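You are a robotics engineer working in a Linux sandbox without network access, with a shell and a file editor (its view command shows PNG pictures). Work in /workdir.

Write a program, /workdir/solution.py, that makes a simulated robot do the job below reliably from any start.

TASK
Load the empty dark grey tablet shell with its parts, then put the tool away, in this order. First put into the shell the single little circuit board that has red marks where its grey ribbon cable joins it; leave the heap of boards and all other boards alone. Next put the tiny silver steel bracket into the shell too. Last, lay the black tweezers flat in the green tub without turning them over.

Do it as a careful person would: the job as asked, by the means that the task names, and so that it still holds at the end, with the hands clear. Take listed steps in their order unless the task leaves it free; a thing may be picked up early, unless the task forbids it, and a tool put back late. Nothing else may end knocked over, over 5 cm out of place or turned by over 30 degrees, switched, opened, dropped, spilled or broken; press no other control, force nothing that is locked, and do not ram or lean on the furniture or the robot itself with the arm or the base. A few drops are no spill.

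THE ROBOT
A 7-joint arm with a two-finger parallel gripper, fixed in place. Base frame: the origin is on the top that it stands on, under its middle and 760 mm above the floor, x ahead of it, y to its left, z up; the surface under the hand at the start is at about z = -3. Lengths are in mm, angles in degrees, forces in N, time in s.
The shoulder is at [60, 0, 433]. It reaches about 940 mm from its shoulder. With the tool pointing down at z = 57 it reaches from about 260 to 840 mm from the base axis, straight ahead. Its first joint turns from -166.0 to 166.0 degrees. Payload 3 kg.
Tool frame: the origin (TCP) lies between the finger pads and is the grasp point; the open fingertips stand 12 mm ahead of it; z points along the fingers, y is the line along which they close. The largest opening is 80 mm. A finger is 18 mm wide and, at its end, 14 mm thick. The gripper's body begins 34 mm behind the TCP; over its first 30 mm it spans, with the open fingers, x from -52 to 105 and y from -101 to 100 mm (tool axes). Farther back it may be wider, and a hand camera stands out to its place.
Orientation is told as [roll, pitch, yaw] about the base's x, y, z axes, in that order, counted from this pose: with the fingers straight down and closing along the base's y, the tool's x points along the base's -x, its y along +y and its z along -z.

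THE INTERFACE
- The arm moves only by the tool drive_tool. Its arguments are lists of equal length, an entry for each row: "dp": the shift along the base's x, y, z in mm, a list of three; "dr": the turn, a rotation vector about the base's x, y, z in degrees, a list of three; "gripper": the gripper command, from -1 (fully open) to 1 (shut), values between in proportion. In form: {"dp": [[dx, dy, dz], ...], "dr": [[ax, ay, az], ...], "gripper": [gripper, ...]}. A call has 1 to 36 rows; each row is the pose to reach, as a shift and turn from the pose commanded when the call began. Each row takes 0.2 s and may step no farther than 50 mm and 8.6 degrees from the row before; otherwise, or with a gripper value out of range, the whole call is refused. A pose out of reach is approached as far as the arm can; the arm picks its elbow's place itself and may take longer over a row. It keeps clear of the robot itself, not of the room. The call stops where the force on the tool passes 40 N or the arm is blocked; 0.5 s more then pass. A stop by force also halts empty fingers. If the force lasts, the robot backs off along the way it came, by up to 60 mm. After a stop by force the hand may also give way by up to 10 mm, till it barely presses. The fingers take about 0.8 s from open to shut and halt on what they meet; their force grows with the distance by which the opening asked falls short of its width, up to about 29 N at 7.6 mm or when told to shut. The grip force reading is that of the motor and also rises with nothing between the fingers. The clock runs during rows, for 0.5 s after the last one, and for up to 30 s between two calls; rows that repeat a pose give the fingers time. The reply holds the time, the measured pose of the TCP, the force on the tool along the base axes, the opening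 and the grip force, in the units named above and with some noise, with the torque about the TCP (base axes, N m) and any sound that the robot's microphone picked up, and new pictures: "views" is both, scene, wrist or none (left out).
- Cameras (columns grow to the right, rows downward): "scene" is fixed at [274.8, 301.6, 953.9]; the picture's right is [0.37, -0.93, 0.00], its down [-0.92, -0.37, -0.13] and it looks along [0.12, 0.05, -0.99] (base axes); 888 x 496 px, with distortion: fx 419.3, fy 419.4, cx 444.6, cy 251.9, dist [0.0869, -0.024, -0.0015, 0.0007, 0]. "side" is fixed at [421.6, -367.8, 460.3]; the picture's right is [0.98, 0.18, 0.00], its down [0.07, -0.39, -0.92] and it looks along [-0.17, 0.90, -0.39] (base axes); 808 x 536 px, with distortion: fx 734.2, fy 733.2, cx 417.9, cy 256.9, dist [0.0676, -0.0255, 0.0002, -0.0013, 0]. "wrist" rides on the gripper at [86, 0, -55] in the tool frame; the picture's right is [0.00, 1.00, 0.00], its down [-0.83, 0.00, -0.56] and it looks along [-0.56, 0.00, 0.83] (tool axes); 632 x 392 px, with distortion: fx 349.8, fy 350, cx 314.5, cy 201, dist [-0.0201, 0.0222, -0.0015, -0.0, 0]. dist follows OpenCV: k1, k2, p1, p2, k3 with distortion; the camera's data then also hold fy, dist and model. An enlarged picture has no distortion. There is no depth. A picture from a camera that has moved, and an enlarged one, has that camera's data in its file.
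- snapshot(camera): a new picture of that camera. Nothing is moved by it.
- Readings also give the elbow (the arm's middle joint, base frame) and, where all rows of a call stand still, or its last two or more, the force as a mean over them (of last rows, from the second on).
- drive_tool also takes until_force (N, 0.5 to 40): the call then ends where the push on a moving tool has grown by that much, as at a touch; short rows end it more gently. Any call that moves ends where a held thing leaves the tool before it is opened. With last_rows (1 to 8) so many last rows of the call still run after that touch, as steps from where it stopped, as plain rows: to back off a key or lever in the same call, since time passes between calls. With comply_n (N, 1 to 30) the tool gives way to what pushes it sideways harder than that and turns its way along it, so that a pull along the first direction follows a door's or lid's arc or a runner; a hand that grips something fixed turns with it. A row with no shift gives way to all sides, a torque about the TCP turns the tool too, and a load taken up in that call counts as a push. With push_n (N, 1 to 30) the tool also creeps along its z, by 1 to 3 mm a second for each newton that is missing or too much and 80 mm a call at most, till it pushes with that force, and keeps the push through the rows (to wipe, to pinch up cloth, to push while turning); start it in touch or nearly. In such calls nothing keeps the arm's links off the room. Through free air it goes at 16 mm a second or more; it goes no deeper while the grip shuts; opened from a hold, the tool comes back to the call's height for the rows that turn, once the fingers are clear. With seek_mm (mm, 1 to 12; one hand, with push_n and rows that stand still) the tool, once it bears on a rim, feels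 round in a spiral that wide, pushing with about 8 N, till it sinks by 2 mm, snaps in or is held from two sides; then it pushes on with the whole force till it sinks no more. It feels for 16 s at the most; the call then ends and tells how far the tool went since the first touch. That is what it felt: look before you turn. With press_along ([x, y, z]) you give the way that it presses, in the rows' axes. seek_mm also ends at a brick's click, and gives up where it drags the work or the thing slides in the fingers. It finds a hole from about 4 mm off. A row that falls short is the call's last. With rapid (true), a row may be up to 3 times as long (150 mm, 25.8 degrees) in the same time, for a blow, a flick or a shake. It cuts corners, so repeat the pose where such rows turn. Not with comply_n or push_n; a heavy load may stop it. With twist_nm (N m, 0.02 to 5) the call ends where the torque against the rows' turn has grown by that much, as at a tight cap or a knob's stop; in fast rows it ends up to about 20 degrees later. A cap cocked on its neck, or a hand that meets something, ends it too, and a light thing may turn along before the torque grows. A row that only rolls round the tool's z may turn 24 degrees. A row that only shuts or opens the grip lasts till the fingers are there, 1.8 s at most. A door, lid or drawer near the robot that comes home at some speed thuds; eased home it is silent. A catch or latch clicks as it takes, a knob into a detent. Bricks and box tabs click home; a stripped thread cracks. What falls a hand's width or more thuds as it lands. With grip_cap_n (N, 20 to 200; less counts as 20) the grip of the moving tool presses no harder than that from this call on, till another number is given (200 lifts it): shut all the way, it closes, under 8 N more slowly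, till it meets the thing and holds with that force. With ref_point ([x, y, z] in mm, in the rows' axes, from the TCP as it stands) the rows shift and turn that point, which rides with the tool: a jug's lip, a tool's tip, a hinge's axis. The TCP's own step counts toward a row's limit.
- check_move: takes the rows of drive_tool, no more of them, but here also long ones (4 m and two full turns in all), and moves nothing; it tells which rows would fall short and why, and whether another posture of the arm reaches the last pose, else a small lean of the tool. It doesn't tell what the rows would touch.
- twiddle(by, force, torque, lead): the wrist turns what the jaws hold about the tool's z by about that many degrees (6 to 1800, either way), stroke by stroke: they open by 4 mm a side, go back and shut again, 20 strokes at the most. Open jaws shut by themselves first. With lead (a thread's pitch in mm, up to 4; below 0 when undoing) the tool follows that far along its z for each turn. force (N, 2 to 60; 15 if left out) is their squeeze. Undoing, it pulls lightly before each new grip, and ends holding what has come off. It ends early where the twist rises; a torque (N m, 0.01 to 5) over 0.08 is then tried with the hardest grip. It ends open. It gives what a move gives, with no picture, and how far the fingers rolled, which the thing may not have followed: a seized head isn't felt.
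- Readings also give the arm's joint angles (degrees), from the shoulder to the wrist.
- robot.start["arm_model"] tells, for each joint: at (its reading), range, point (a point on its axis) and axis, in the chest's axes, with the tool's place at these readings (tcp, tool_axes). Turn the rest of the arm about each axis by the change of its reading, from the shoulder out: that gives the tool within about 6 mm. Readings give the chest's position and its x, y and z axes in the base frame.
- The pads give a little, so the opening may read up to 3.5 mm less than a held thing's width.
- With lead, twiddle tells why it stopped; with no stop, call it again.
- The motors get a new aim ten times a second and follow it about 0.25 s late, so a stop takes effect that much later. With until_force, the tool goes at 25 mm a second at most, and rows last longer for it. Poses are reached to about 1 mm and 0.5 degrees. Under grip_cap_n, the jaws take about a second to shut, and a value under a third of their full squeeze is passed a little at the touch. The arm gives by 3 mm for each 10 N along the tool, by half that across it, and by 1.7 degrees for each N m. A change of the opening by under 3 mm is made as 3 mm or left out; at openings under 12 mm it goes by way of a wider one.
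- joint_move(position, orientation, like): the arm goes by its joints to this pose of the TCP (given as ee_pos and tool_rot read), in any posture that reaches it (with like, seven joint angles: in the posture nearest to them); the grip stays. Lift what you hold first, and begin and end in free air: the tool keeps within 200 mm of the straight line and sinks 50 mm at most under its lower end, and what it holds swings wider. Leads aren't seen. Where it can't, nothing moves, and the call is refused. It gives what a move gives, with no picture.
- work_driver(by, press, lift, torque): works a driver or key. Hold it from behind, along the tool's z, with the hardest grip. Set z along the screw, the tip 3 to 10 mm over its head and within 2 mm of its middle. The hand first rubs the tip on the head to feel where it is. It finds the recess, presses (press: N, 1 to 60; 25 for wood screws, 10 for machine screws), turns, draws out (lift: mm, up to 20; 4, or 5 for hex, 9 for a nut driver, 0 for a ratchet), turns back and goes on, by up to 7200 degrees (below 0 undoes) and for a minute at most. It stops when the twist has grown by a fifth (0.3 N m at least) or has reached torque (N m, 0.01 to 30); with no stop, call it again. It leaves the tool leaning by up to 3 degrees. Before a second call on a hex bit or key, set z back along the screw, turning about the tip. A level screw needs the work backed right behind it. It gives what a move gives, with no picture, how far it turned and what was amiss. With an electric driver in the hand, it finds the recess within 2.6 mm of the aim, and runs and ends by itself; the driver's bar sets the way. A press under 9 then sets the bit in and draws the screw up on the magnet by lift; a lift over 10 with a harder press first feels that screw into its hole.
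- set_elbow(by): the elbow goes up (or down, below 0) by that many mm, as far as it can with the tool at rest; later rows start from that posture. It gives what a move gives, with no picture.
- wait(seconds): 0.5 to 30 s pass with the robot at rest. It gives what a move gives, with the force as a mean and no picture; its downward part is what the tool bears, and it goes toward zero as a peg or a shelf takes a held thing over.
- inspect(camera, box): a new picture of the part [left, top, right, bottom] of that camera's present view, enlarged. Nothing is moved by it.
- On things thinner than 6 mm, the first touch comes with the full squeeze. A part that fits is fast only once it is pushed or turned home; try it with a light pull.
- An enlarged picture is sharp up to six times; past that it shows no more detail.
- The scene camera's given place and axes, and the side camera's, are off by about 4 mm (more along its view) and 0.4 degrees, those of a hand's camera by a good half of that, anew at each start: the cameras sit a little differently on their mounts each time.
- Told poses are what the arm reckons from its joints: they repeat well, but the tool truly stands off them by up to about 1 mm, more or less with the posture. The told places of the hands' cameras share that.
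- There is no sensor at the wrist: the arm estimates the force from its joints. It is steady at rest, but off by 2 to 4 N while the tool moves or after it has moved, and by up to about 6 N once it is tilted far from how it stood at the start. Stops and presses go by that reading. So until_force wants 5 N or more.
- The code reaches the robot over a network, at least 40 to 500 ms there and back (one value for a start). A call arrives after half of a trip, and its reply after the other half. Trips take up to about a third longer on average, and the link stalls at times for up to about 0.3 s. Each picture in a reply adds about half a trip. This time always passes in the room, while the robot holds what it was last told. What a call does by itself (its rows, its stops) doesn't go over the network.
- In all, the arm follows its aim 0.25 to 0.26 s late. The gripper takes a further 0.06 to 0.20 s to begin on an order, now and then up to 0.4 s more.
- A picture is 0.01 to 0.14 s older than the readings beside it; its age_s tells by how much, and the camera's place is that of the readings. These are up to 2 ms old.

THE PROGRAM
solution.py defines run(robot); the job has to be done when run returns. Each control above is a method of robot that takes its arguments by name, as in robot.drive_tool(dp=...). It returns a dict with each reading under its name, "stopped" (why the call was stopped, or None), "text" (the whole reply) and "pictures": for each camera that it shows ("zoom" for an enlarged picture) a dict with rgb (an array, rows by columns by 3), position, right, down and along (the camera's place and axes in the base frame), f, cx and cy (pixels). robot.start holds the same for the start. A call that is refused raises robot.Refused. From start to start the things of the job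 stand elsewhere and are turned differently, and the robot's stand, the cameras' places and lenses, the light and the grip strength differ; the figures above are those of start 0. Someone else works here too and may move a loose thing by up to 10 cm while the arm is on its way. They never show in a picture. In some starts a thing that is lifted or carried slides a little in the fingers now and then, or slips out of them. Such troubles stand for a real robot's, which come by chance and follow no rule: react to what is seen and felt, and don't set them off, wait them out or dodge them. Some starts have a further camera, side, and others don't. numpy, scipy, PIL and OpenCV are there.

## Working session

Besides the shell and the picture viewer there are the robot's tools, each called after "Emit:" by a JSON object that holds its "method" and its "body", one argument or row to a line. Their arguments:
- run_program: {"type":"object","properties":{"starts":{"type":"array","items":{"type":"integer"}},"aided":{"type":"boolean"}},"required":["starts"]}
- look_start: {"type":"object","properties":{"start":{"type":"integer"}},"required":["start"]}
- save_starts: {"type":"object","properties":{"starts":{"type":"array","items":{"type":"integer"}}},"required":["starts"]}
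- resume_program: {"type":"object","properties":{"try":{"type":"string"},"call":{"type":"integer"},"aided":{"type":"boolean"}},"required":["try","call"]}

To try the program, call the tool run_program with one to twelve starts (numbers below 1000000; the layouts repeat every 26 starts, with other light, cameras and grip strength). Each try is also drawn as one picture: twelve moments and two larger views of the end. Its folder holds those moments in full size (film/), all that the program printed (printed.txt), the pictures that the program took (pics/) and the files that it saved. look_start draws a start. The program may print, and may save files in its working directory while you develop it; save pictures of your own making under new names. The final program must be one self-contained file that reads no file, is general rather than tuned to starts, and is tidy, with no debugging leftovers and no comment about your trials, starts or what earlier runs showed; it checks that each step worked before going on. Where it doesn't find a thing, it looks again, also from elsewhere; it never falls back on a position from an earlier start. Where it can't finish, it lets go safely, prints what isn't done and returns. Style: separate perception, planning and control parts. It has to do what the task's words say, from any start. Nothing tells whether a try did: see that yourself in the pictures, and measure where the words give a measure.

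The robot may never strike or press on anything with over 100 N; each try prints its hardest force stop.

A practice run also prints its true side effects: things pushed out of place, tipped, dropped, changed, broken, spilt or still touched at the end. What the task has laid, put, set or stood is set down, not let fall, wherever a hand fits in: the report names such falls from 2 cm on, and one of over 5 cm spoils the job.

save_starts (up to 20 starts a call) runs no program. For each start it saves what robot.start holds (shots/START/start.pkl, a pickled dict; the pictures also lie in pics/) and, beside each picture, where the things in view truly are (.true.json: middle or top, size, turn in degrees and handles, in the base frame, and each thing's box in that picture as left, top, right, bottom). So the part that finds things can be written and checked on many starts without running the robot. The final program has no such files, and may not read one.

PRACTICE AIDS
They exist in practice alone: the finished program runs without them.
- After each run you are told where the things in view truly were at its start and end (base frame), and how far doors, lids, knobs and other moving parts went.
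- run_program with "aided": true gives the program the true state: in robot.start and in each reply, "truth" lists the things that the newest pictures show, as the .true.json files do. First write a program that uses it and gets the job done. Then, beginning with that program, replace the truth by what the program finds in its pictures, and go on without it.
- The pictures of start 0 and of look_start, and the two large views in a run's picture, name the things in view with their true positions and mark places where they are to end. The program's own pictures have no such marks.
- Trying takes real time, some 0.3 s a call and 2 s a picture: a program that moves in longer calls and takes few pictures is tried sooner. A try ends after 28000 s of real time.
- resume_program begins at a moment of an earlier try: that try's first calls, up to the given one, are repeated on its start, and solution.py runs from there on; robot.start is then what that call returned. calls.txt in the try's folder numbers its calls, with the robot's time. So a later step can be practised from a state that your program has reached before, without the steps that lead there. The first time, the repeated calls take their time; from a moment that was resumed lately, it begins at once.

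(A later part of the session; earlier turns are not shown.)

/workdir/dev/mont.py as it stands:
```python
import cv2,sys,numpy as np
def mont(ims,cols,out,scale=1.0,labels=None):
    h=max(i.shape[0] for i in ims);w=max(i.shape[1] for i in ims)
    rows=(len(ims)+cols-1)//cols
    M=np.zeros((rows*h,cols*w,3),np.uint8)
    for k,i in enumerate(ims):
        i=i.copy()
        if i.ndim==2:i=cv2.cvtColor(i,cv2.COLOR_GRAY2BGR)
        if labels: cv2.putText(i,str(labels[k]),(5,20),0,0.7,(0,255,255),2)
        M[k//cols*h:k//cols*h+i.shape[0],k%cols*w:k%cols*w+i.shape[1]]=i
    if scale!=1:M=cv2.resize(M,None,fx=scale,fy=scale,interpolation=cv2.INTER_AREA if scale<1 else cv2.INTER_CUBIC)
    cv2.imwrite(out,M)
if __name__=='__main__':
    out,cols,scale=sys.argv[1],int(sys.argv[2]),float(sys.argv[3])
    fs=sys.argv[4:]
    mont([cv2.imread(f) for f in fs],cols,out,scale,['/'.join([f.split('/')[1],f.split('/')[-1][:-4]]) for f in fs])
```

View /workdir/v/a.png

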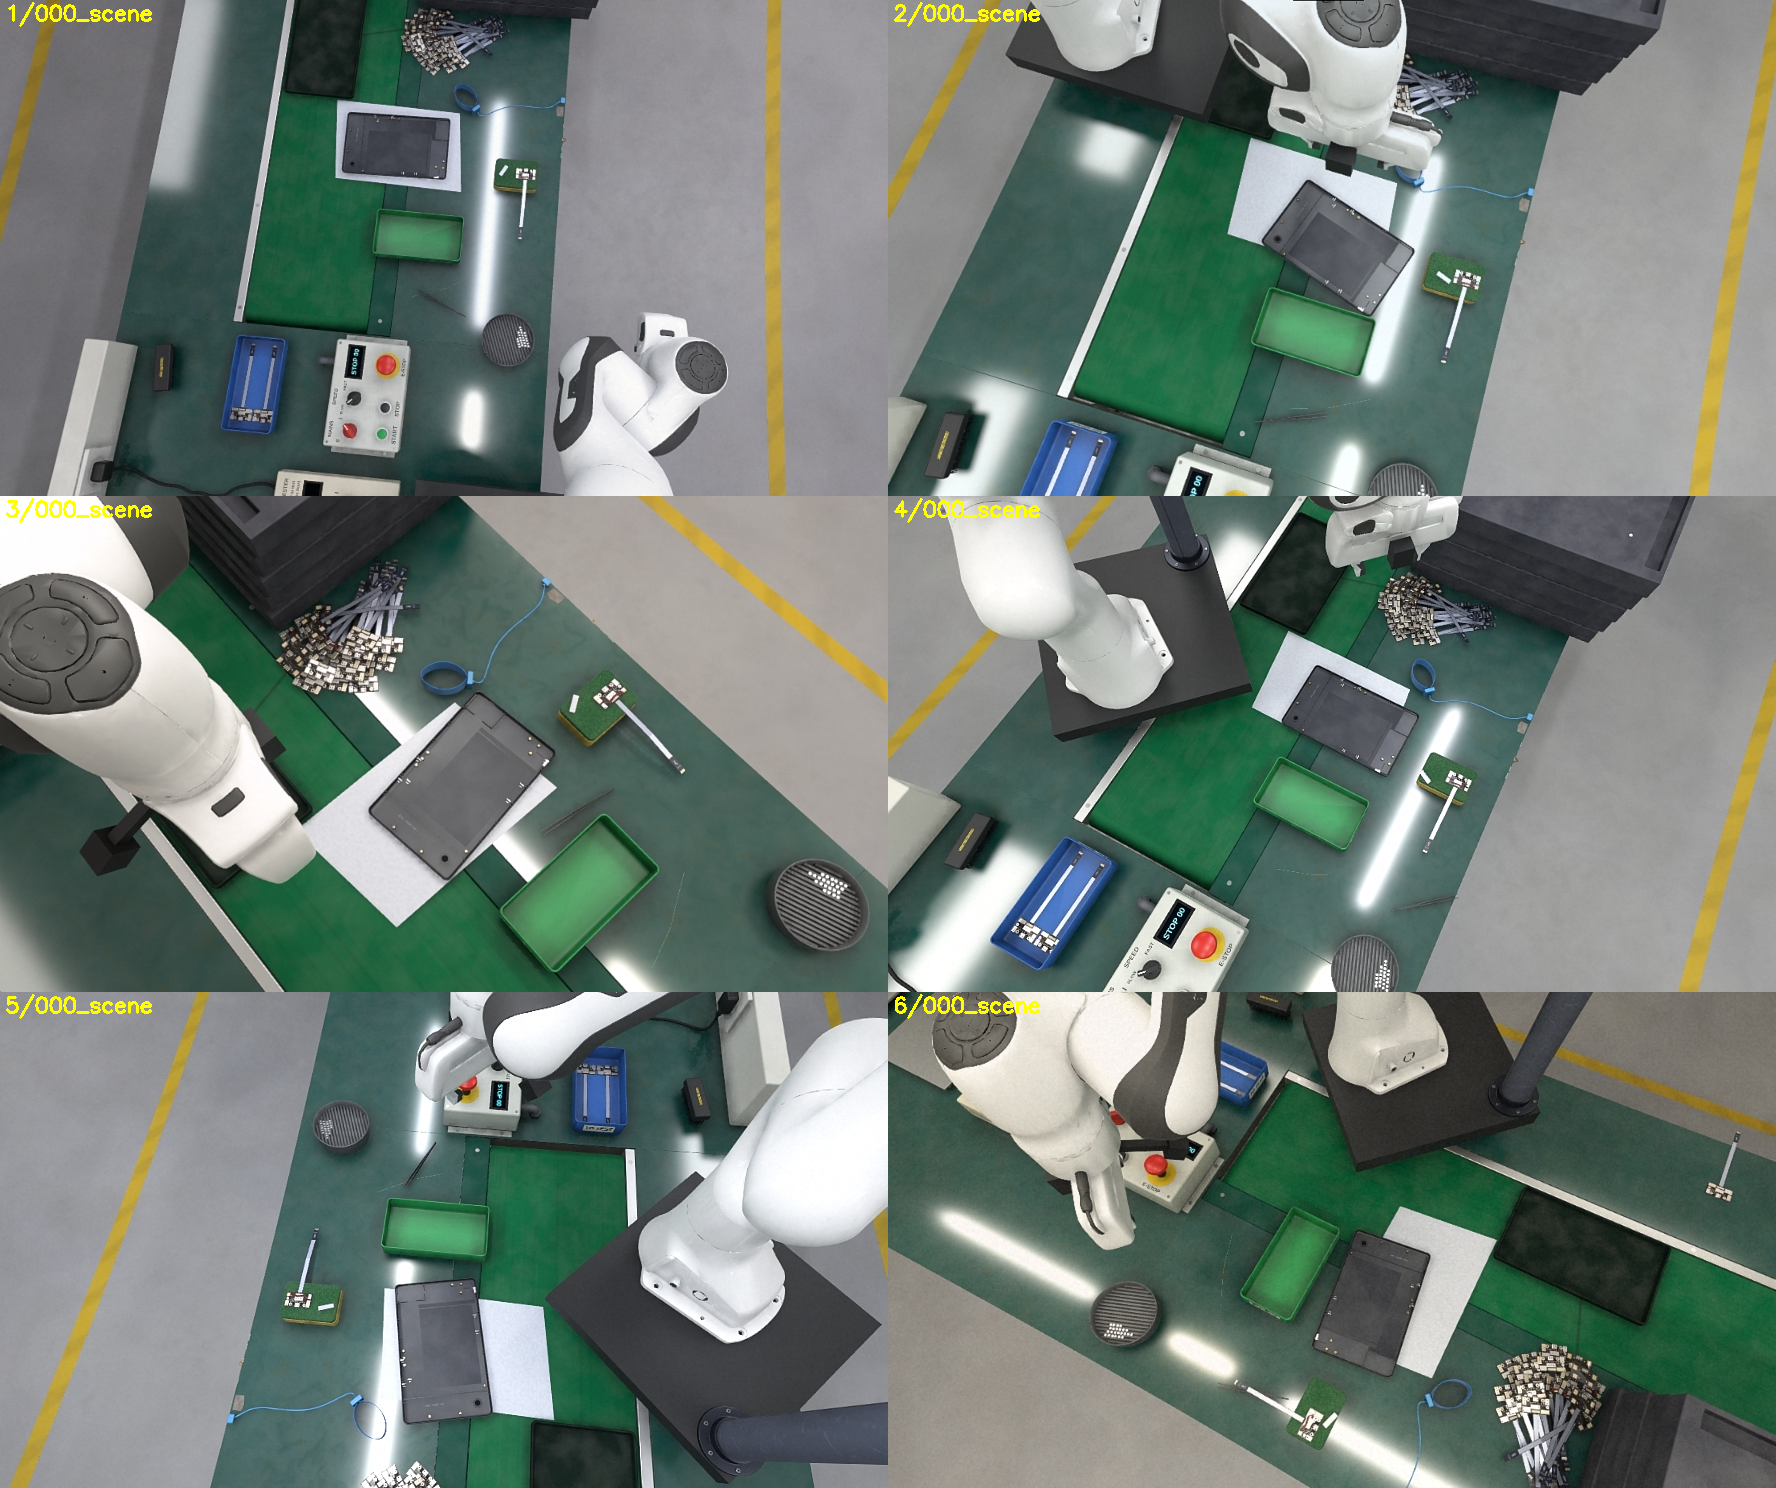

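View /workdir/v/b.png

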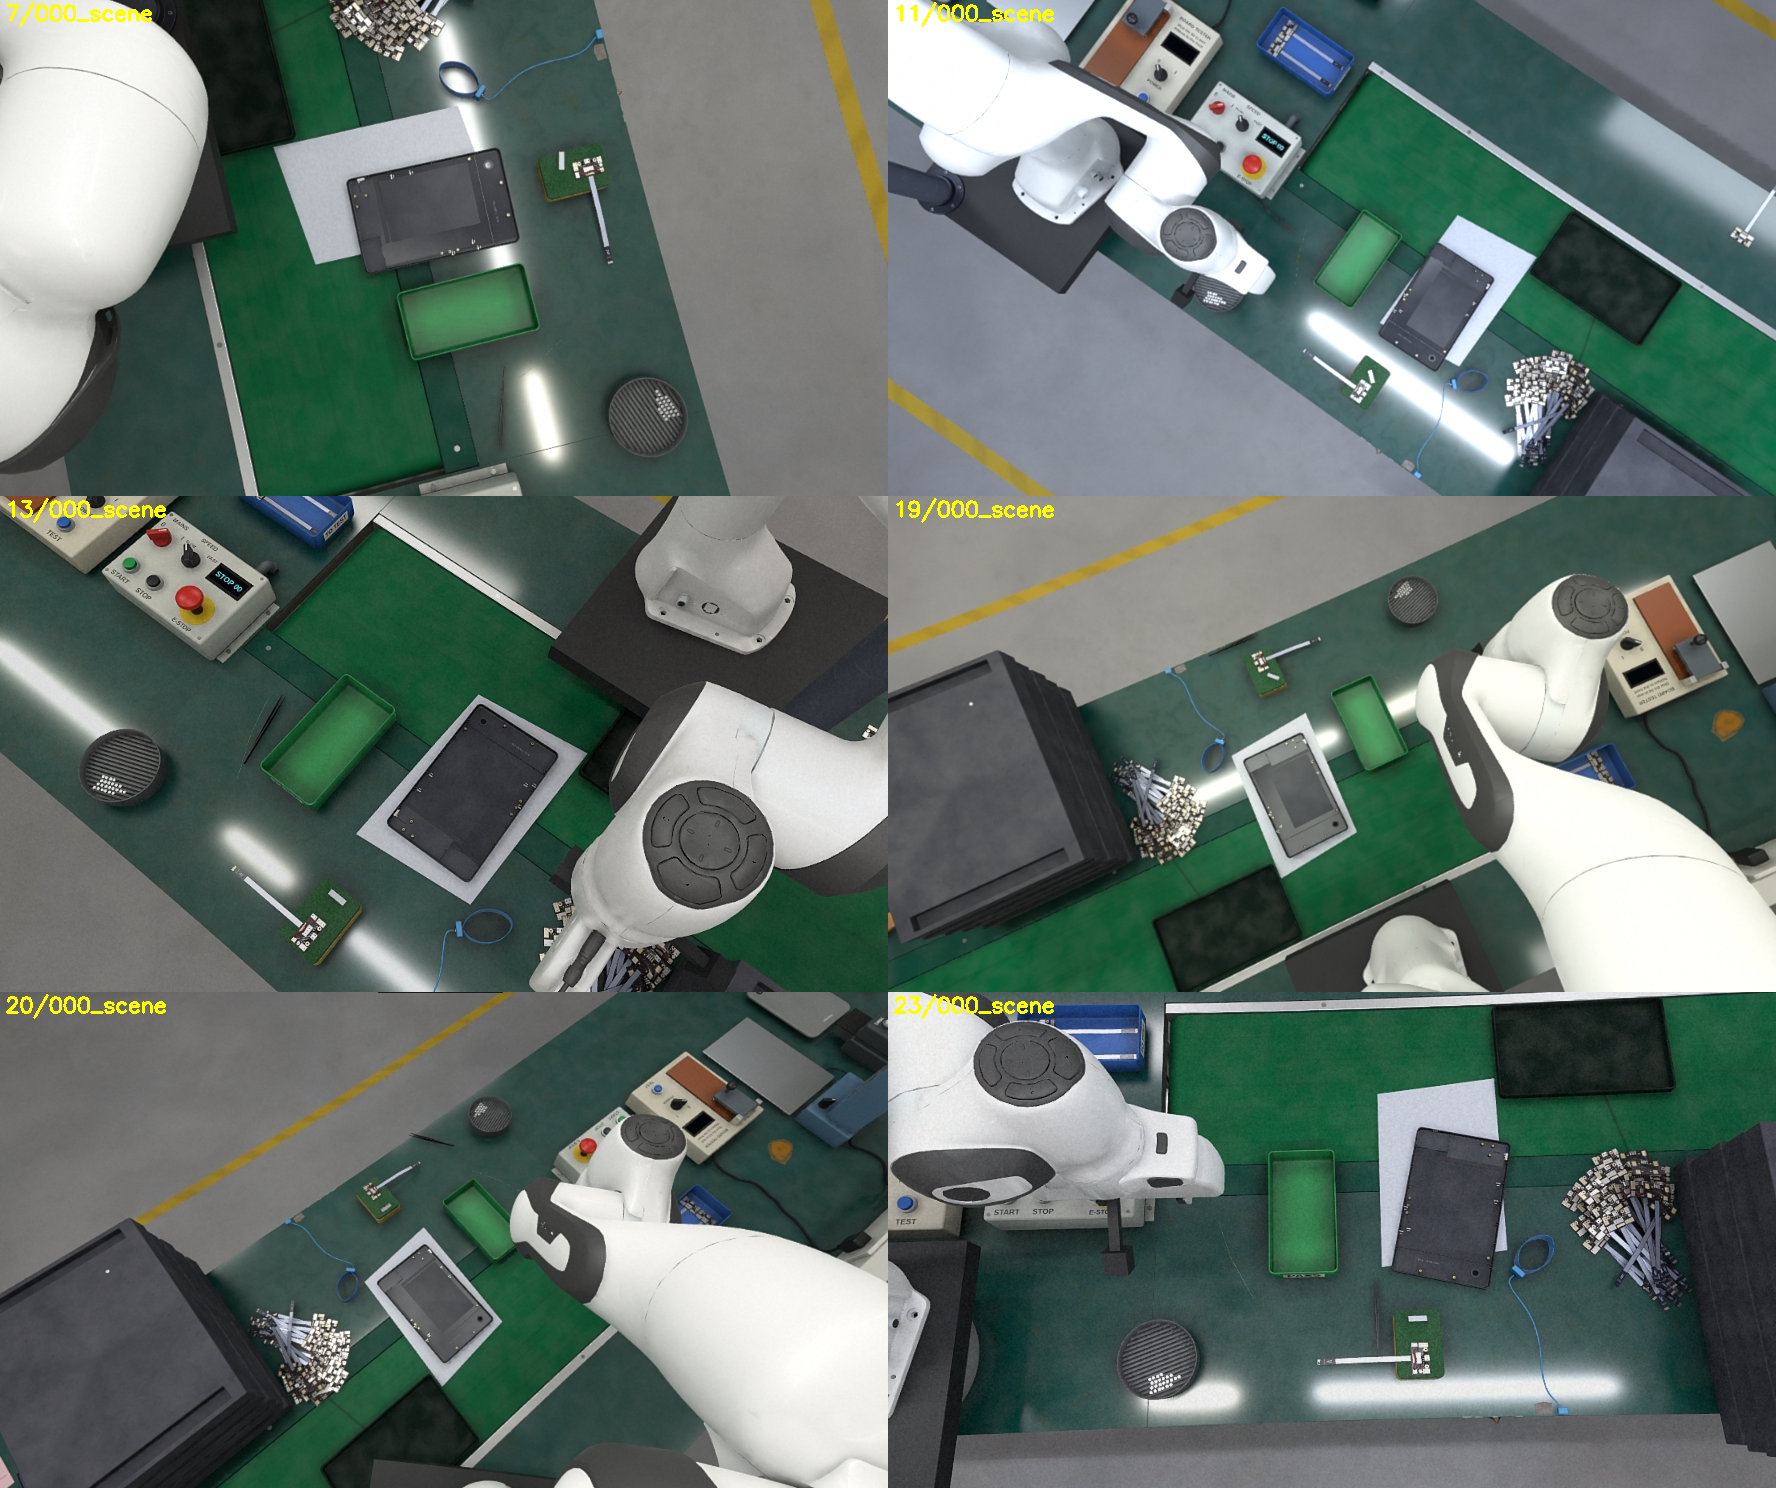

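```bash
cd /workdir; python3 dev/mont.py v/a.png 2 1 $(for s in 8 9 10 12 14 15 16 17; do echo shots/$s/pics/000_scene.png; done)
python3 dev/mont.py v/b.png 2 1 $(for s in 18 21 22 24 25 0; do echo shots/$s/pics/000_scene.png; done)
```

```text
(no output)
```

View /workdir/v/a.png

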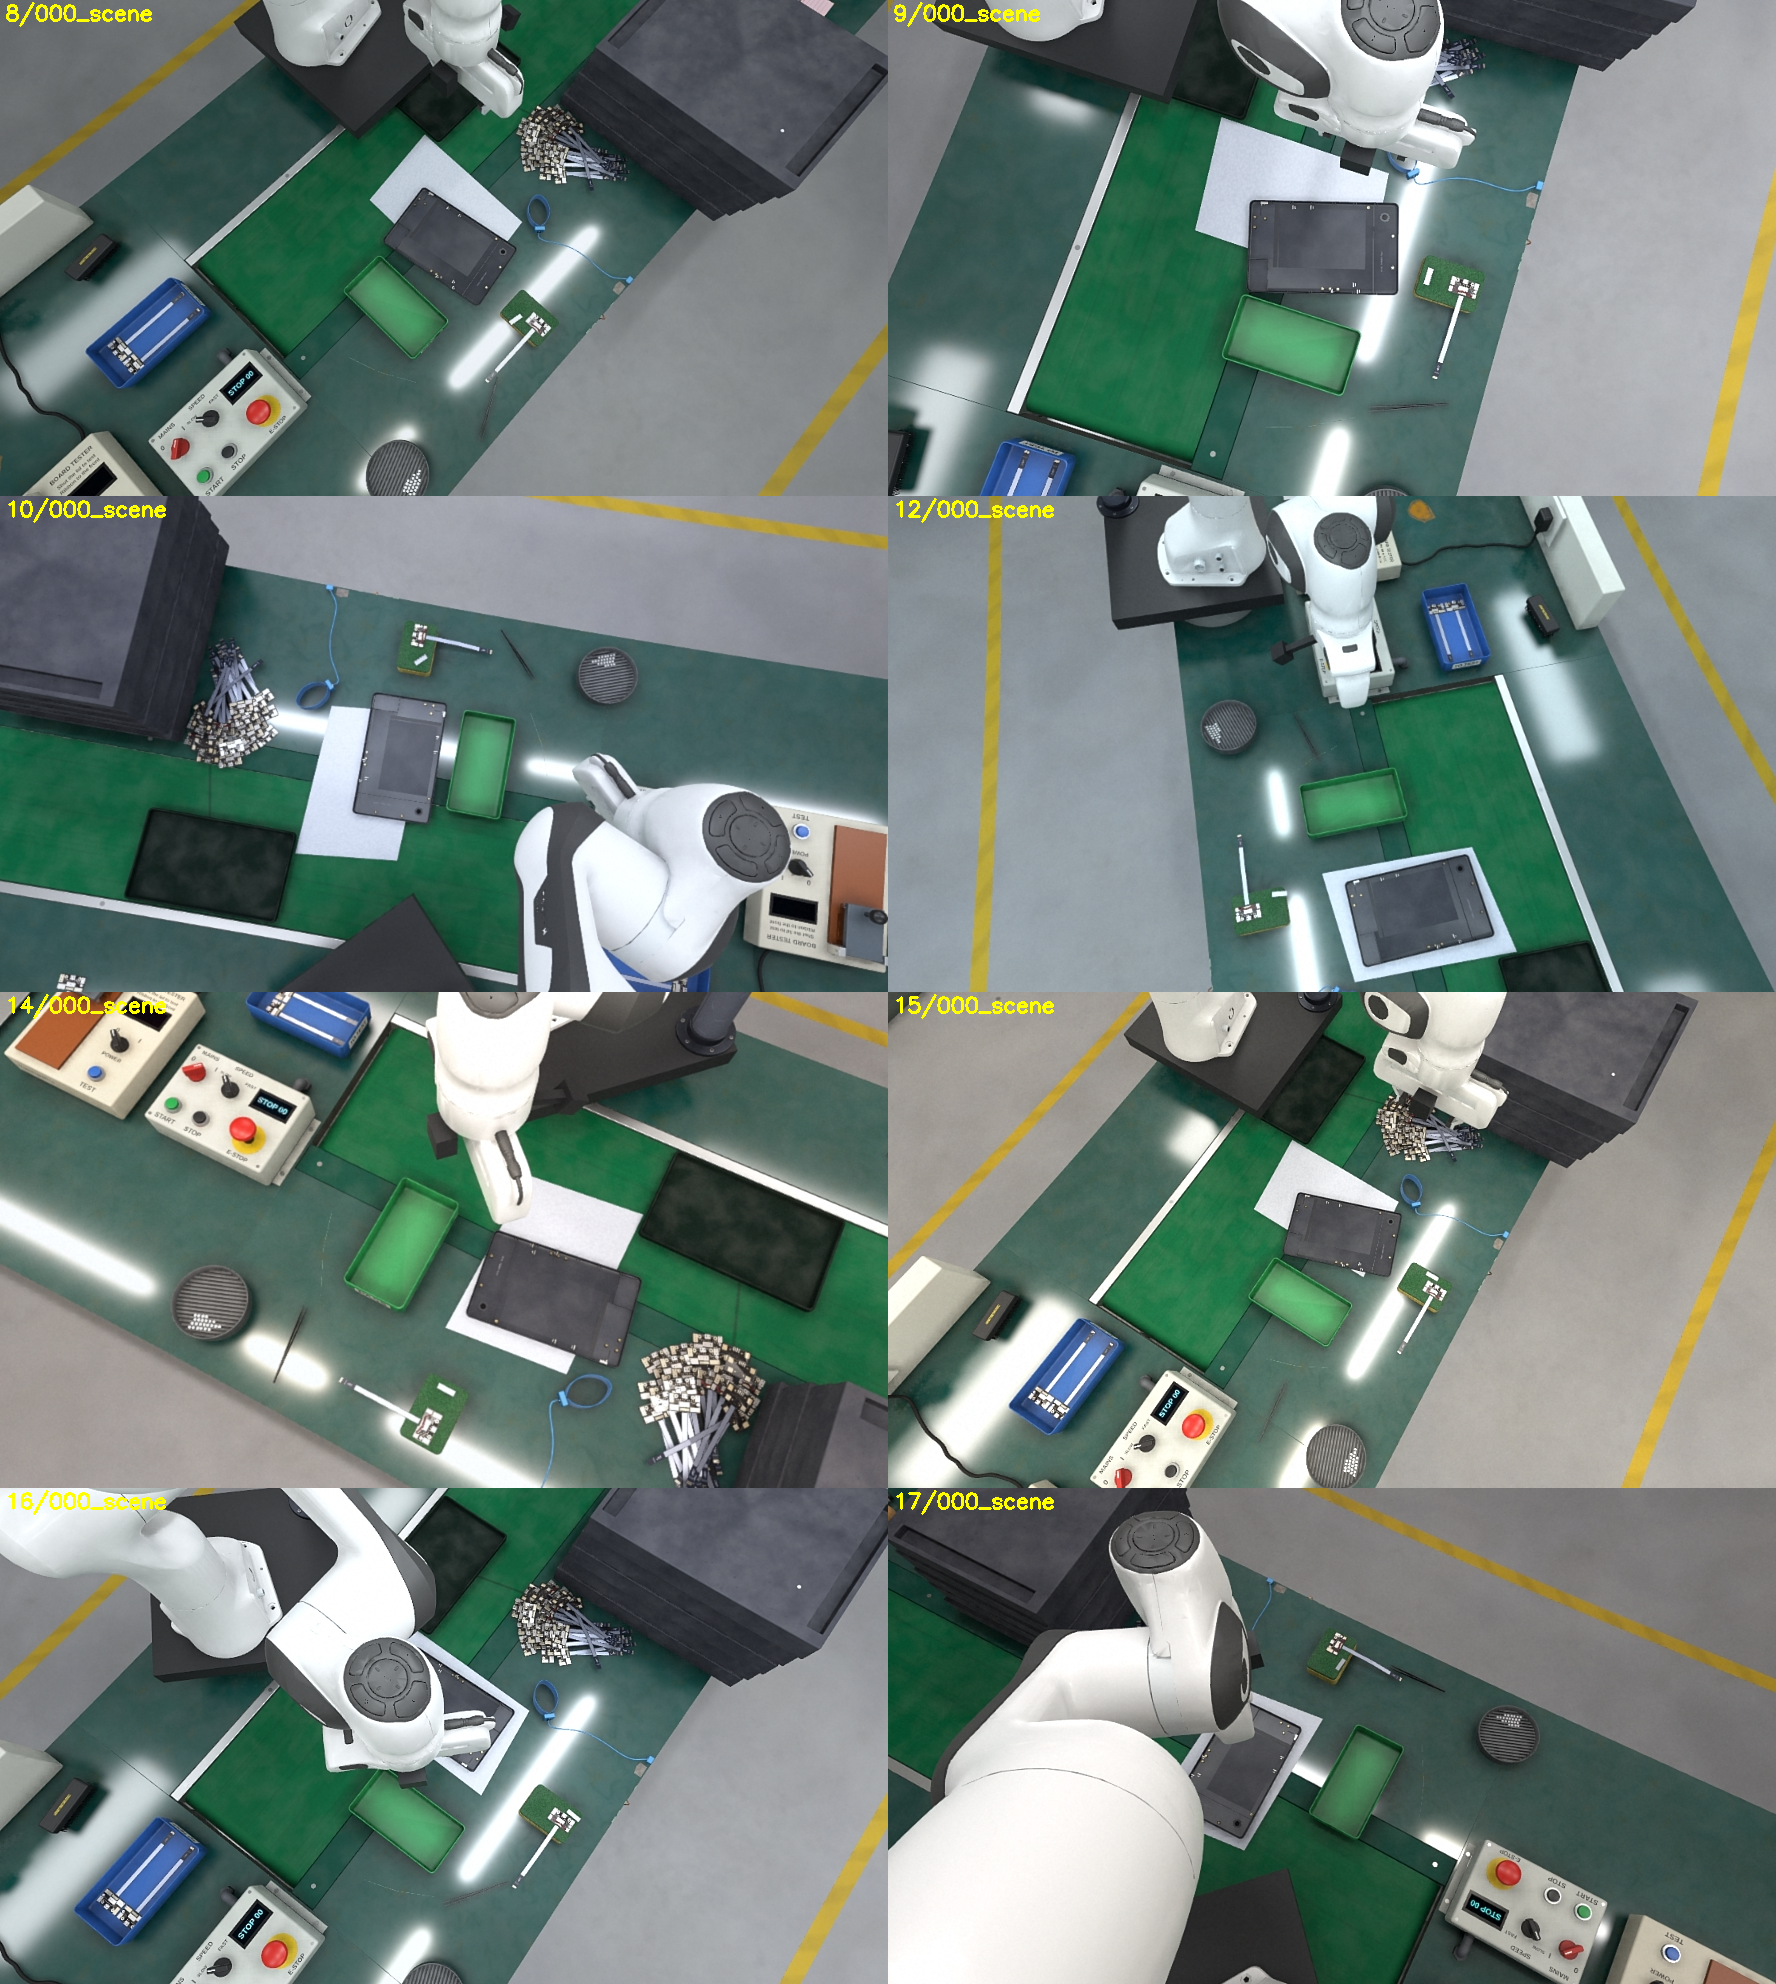

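View /workdir/v/b.png

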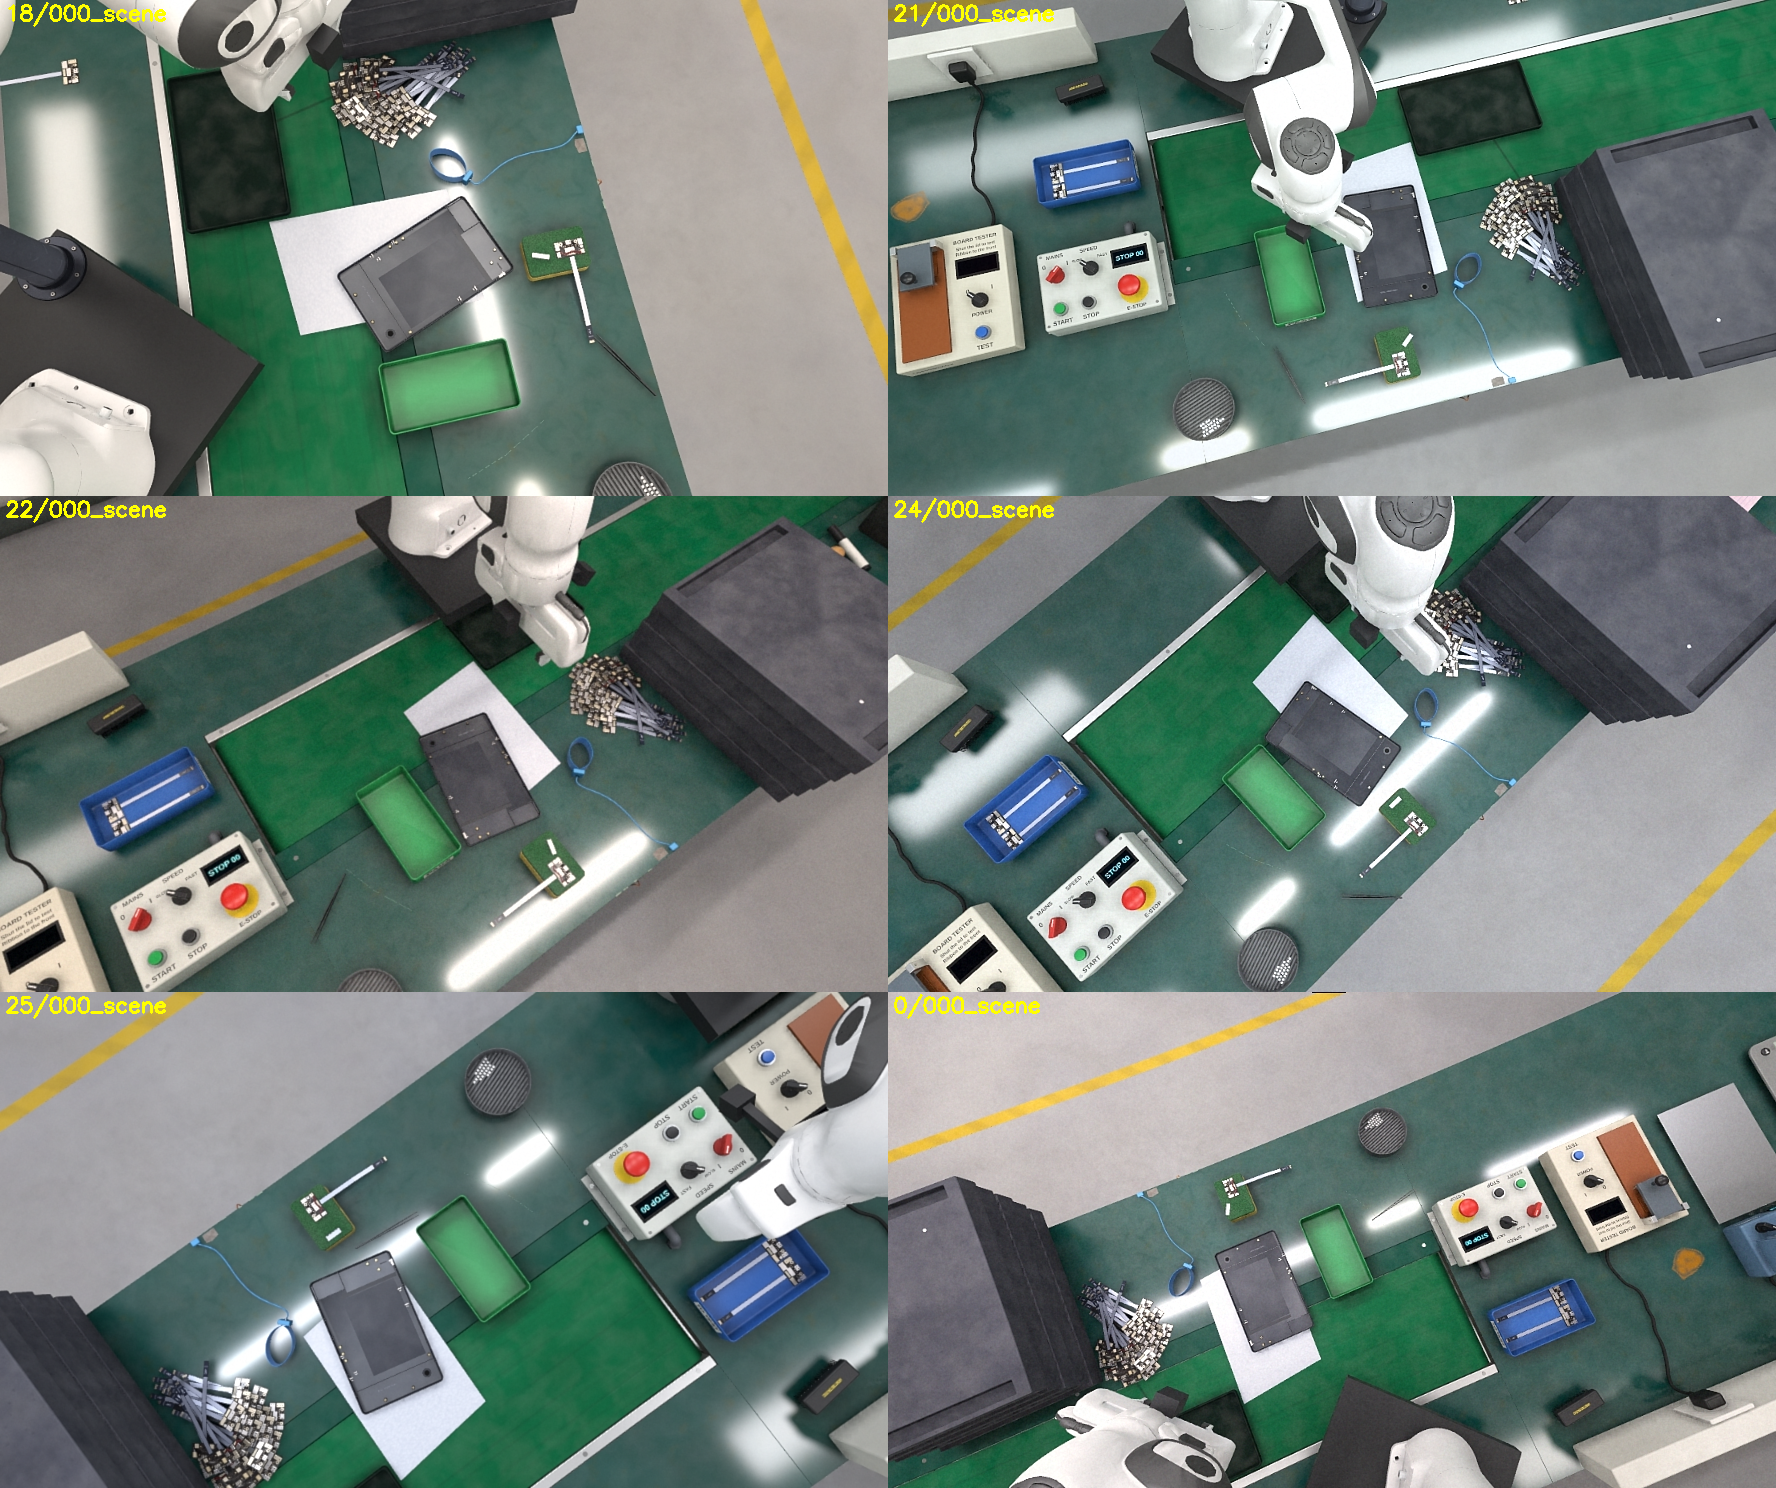

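```bash
cd /workdir; cat > solution.py <<'E'
import numpy as np, pickle
from scipy.spatial.transform import Rotation as Rot
R0=np.diag([-1.,1,-1])
def run(robot):
    st=robot.start
    T={t['name']:t for t in st['truth']}
    print(T.keys())
    pos=np.array(st['ee_pos']);R=Rot.from_euler('xyz',st['tool_rot'],degrees=True)
    log=[]
    def go(p,yaw,g=-1,views='none'):
        nonlocal pos,R
        Rn=Rot.from_euler('z',yaw,degrees=True)
        rv=(Rn*R.inv()).as_rotvec(degrees=True);d=np.array(p)-pos
        n=int(max(np.linalg.norm(d)/40,np.linalg.norm(rv)/8))+1
        s=list(np.arange(1,n+1)/n)+[1]
        kw={} if views=='none' else dict(views=views)
        r=robot.drive_tool(dp=[(d*k).tolist() for k in s],dr=[(rv*k).tolist() for k in s],gripper=[g]*len(s),**kw)
        pos=np.array(p,float);R=Rn
        print(r['text']);log.append(r)
        return r
    def proj(c,P):
        d=np.array(P)-c['position'];z=d@c['along']
        return c['cx']+c['f']*(d@c['right'])/z,c['cy']+c['f']*(d@c['down'])/z
    def zoom(name,c,P,w,h):
        u,v=proj(c,P)
        r=robot.inspect(camera=name,box=[int(u-w/2),int(v-h/2),int(u+w/2),int(v+h/2)])
        z=r['pictures']['zoom'];print(r['text'],{k:(v if k!='rgb' else v.shape) for k,v in z.items()},r.keys());log.append(r)
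    for n in['returned board','tweezers','tablet shell']:
        zoom('scene',st['pictures']['scene'],T[n]['centre'],148,148)
    zoom('side',st['pictures']['side'],T['returned board']['centre'],160,120)
    zoom('side',st['pictures']['side'],T['tweezers']['centre'],130,90)
    r=robot.check_move(dp=[[900,0,0],[0,0,-200]],dr=[[0,0,0],[0,0,170]],gripper=[-1,-1]);print(r)
    for n,yaw,h in[('returned board',45,90),('tweezers',58,90),('tablet shell',-45,170)]:
        P=np.array(T[n]['centre']);a=np.radians(yaw)
        off=(h+55)*0.68-86
        p=P+[-off*np.cos(a),-off*np.sin(a),h]
        go([p[0],p[1],250],yaw)
        r=go(p,yaw,views='both')
        zoom('wrist',r['pictures']['wrist'],P,316,196)
        go([p[0],p[1],250],yaw)
    print(r['truth'])
    pickle.dump(log,open('log.pkl','wb'))
E
```

```text
(no output)
```

Emit:
{"method": "run_program", "body": {
  "starts": [0],
  "aided": true
}}

```text
start 0: the program ran to its end; ended at 21 s after 18 calls; force stops 0; side effects: none; picture: runs/003_start0/film.png
truly, at the start (base frame, mm): returned board middle [417.0, 601.0, 34.0], turned -45.0 degrees; tablet shell middle [236.0, 449.0, 5.0], turned -45.0 degrees; steel bracket middle [371.0, 588.0, 34.0], turned -161.0 degrees; tweezers middle [523.0, 249.0, 4.0], turned 148.0 degrees; green pass tub inside top [375.0, 332.0, 2.0], turned 135.0 degrees; foam sheet middle [174.0, 432.0, 0.0], its own corners [[351.0, 472.0, 1.0], [203.0, 590.0, 1.0], [-2.0, 393.0, -2.0], [145.0, 275.0, -2.0]], 100% lying open; charging board middle [51.0, 624.0, 13.0], turned 83.0 degrees; charging board middle [26.0, 611.0, 3.0], turned 81.0 degrees; charging board middle [-10.0, 608.0, 3.0], turned 67.0 degrees; charging board middle [8.0, 624.0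, 10.0], turned 71.0 degrees; belt tray middle [-131.0, 460.0, 4.0], turned 135.0 degrees; charging board middle [69.0, 611.0, 1.0], turned 97.0 degrees; charging board middle [43.0, 644.0, 15.0], turned 75.0 degrees; charging board middle [63.0, 634.0, 5.0], turned 87.0 degrees; charging board middle [61.0, 655.0, 19.0], turned 81.0 degrees; face-down charging board middle [-6.0, 634.0, 5.0], turned 64.0 degrees
truly, at the end (base frame, mm): returned board middle [417.0, 601.0, 34.0], turned -45.0 degrees; tablet shell middle [236.0, 449.0, 5.0], turned -45.0 degrees; steel bracket middle [371.0, 588.0, 34.0], turned -161.0 degrees; tweezers middle [523.0, 249.0, 4.0], turned 148.0 degrees; green pass tub inside top [375.0, 332.0, 2.0], turned 135.0 degrees; foam sheet middle [174.0, 432.0, 0.0], its own corners [[351.0, 472.0, 1.0], [203.0, 590.0, 1.0], [-2.0, 393.0, -2.0], [145.0, 275.0, -2.0]], 100% lying open; wrist strap middle [186.0, 622.0, 11.0], its own corners [[219.0, 624.0, 1.0], [218.0, 620.0, 1.0], [218.0, 620.0, 22.0], [218.0, 624.0, 22.0]], 17% lying open; strap snap middle [224.0, 622.0, 11.0], turned -1.0 degrees; charging board middle [69.0, 611.0, 1.0], turned 97.0 degrees; charging board middle [51.0, 624.0, 13.0], turned 83.0 degrees; charging board middle [91.0, 647.0, 2.0], turned 80.0 degrees; charging board middle [85.0, 667.0, 17.0], turned 88.0 degrees; charging board middle [63.0, 634.0, 5.0], turned 87.0 degrees; charging board middle [61.0, 655.0, 19.0], turned 81.0 degrees; charging board middle [80.0, 658.0, 9.0], turned 84.0 degrees; charging board middle [59.0, 648.0, 11.0], turned 77.0 degrees
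truly, parts that move: ribbon cable turns from 0 (shut) to 120 (open) degrees: 4.4 at the start, 4.4 to 4.4 on the way, 4.4 at the end; ribbon cable turns from 0 (shut) to 120 (open) degrees: 8.2 at the start, 8.2 to 8.2 on the way, 8.2 at the end; ribbon cable turns from 0 (shut) to 120 (open) degrees: -8.6 at the start, -8.6 to -8.6 on the way, -8.6 at the end; emergency stop slides from 0 (shut) to 6 (open) mm: 0 at the start, 0 to 0 on the way, 0 at the end; tweezer leg turns from 0 (shut) to 3 (open) degrees: -0 at the start, -0 to -0 on the way, -0 at the end; belt stop button slides from 0 (shut) to 4 (open) mm: -0 at the start, -0 to -0 on the way, -0 at the end; belt speed dial turns from 0 (shut) to 90 (open) degrees: 0 at the start, 0 to 0 on the way, 0 at the end; belt start button slides from 0 (shut) to 4 (open) mm: -0 at the start, -0 to -0 on the way, -0 at the end
.0, 0.0], [0.0, 1.0, 0.0], [0.0, 0.0, 1.0]]
[{'name': 'returned board', 'centre': [417.0, 601.0, 34.0], 'size': [26.0, 44.0, 3.0], 'yaw': -45.0, 'tilt': 0, 'foot_top_z': [32.0, 35.0]}, {'name': 'tablet shell', 'centre': [236.0, 449.0, 5.0], 'size': [146.0, 236.0, 8.0], 'yaw': -45.0, 'tilt': 0, 'foot_top_z': [2.0, 9.0]}, {'name': 'steel bracket', 'centre': [371.0, 588.0, 34.0], 'size': [26.0, 8.0, 3.0], 'yaw': -161.0, 'tilt': 0, 'foot_top_z': [32.0, 35.0]}, {'name': 'tweezers', 'centre': [523.0, 249.0, 4.0], 'size': [120.0, 5.0, 8.0], 'yaw': 148.0, 'tilt': 1, 'foot_top_z': [-1.0, 9.0]}, {'name': 'green pass tub inside', 'top': [375.0, 332.0, 2.0], 'size': [94.0, 184.0], 'yaw': 135.0}, {'name': 'foam sheet', 'centre': [174.0, 432.0, 0.0], 'corners': [[-2.0, 393.0, -2.0], [145.0, 275.0, -2.0], [351.0, 472.0, 1.0], [203.0, 590.0, 1.0]], 'top_z': 1.0, 'own_corners': [[351.0, 472.0, 1.0], [203.0, 590.0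, 1.0], [-2.0, 393.0, -2.0], [145.0, 275.0, -2.0]], 'lies_open': 1.0}, {'name': 'wrist strap', 'centre': [186.0, 622.0, 11.0], 'corners': [[157.0, 614.0, 22.0], [213.0, 611.0, 1.0], [213.0, 632.0, 1.0], [157.0, 632.0, 22.0]], 'top_z': 22.0, 'own_corners': [[219.0, 624.0, 1.0], [218.0, 620.0, 1.0], [218.0, 620.0, 22.0], [218.0, 624.0, 22.0]], 'lies_open': 0.17}, {'name': 'strap snap', 'centre': [224.0, 622.0, 11.0], 'size': [8.0, 20.0, 21.0], 'yaw': -1.0, 'tilt': 0, 'foot_top_z': [0.0, 21.0]}, {'name': 'charging board', 'centre': [69.0, 611.0, 1.0], 'size': [26.0, 44.0, 3.0], 'yaw': 97.0, 'tilt': 0, 'foot_top_z': [0.0, 3.0]}, {'name': 'charging board', 'centre': [51.0, 624.0, 13.0], 'size': [26.0, 44.0, 3.0], 'yaw': 83.0, 'tilt': 7, 'foot_top_z': [9.0, 17.0]}, {'name': 'charging board', 'centre': [91.0, 647.0, 2.0], 'size': [26.0, 44.0, 3.0], 'yaw': 80.0, 'tilt': 2, 'foot_top_z': [0.0, 5.0]}, {'name': 'charging board', 'centre': [63.0, 634.0, 5.0], 'size': [26.0, 44.0, 3.0], 'yaw': 87.0, 'tilt': 7, 'foot_top_z': [0.0, 9.0]}, {'name': 'charging board', 'centre': [85.0, 667.0, 17.0], 'size': [26.0, 44.0, 3.0], 'yaw': 88.0, 'tilt': 10, 'foot_top_z': [11.0, 23.0]}, {'name': 'charging board', 'centre': [80.0, 658.0, 9.0], 'size': [26.0, 44.0, 3.0], 'yaw': 84.0, 'tilt': 2, 'foot_top_z': [7.0, 11.0]}, {'name': 'charging board', 'centre': [61.0, 655.0, 19.0], 'size': [26.0, 44.0, 3.0], 'yaw': 81.0, 'tilt': 13, 'foot_top_z': [13.0, 24.0]}, {'name': 'charging board', 'centre': [59.0, 648.0, 11.0], 'size': [26.0, 44.0, 3.0], 'yaw': 77.0, 'tilt': 4, 'foot_top_z': [8.0, 14.0]}]
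```

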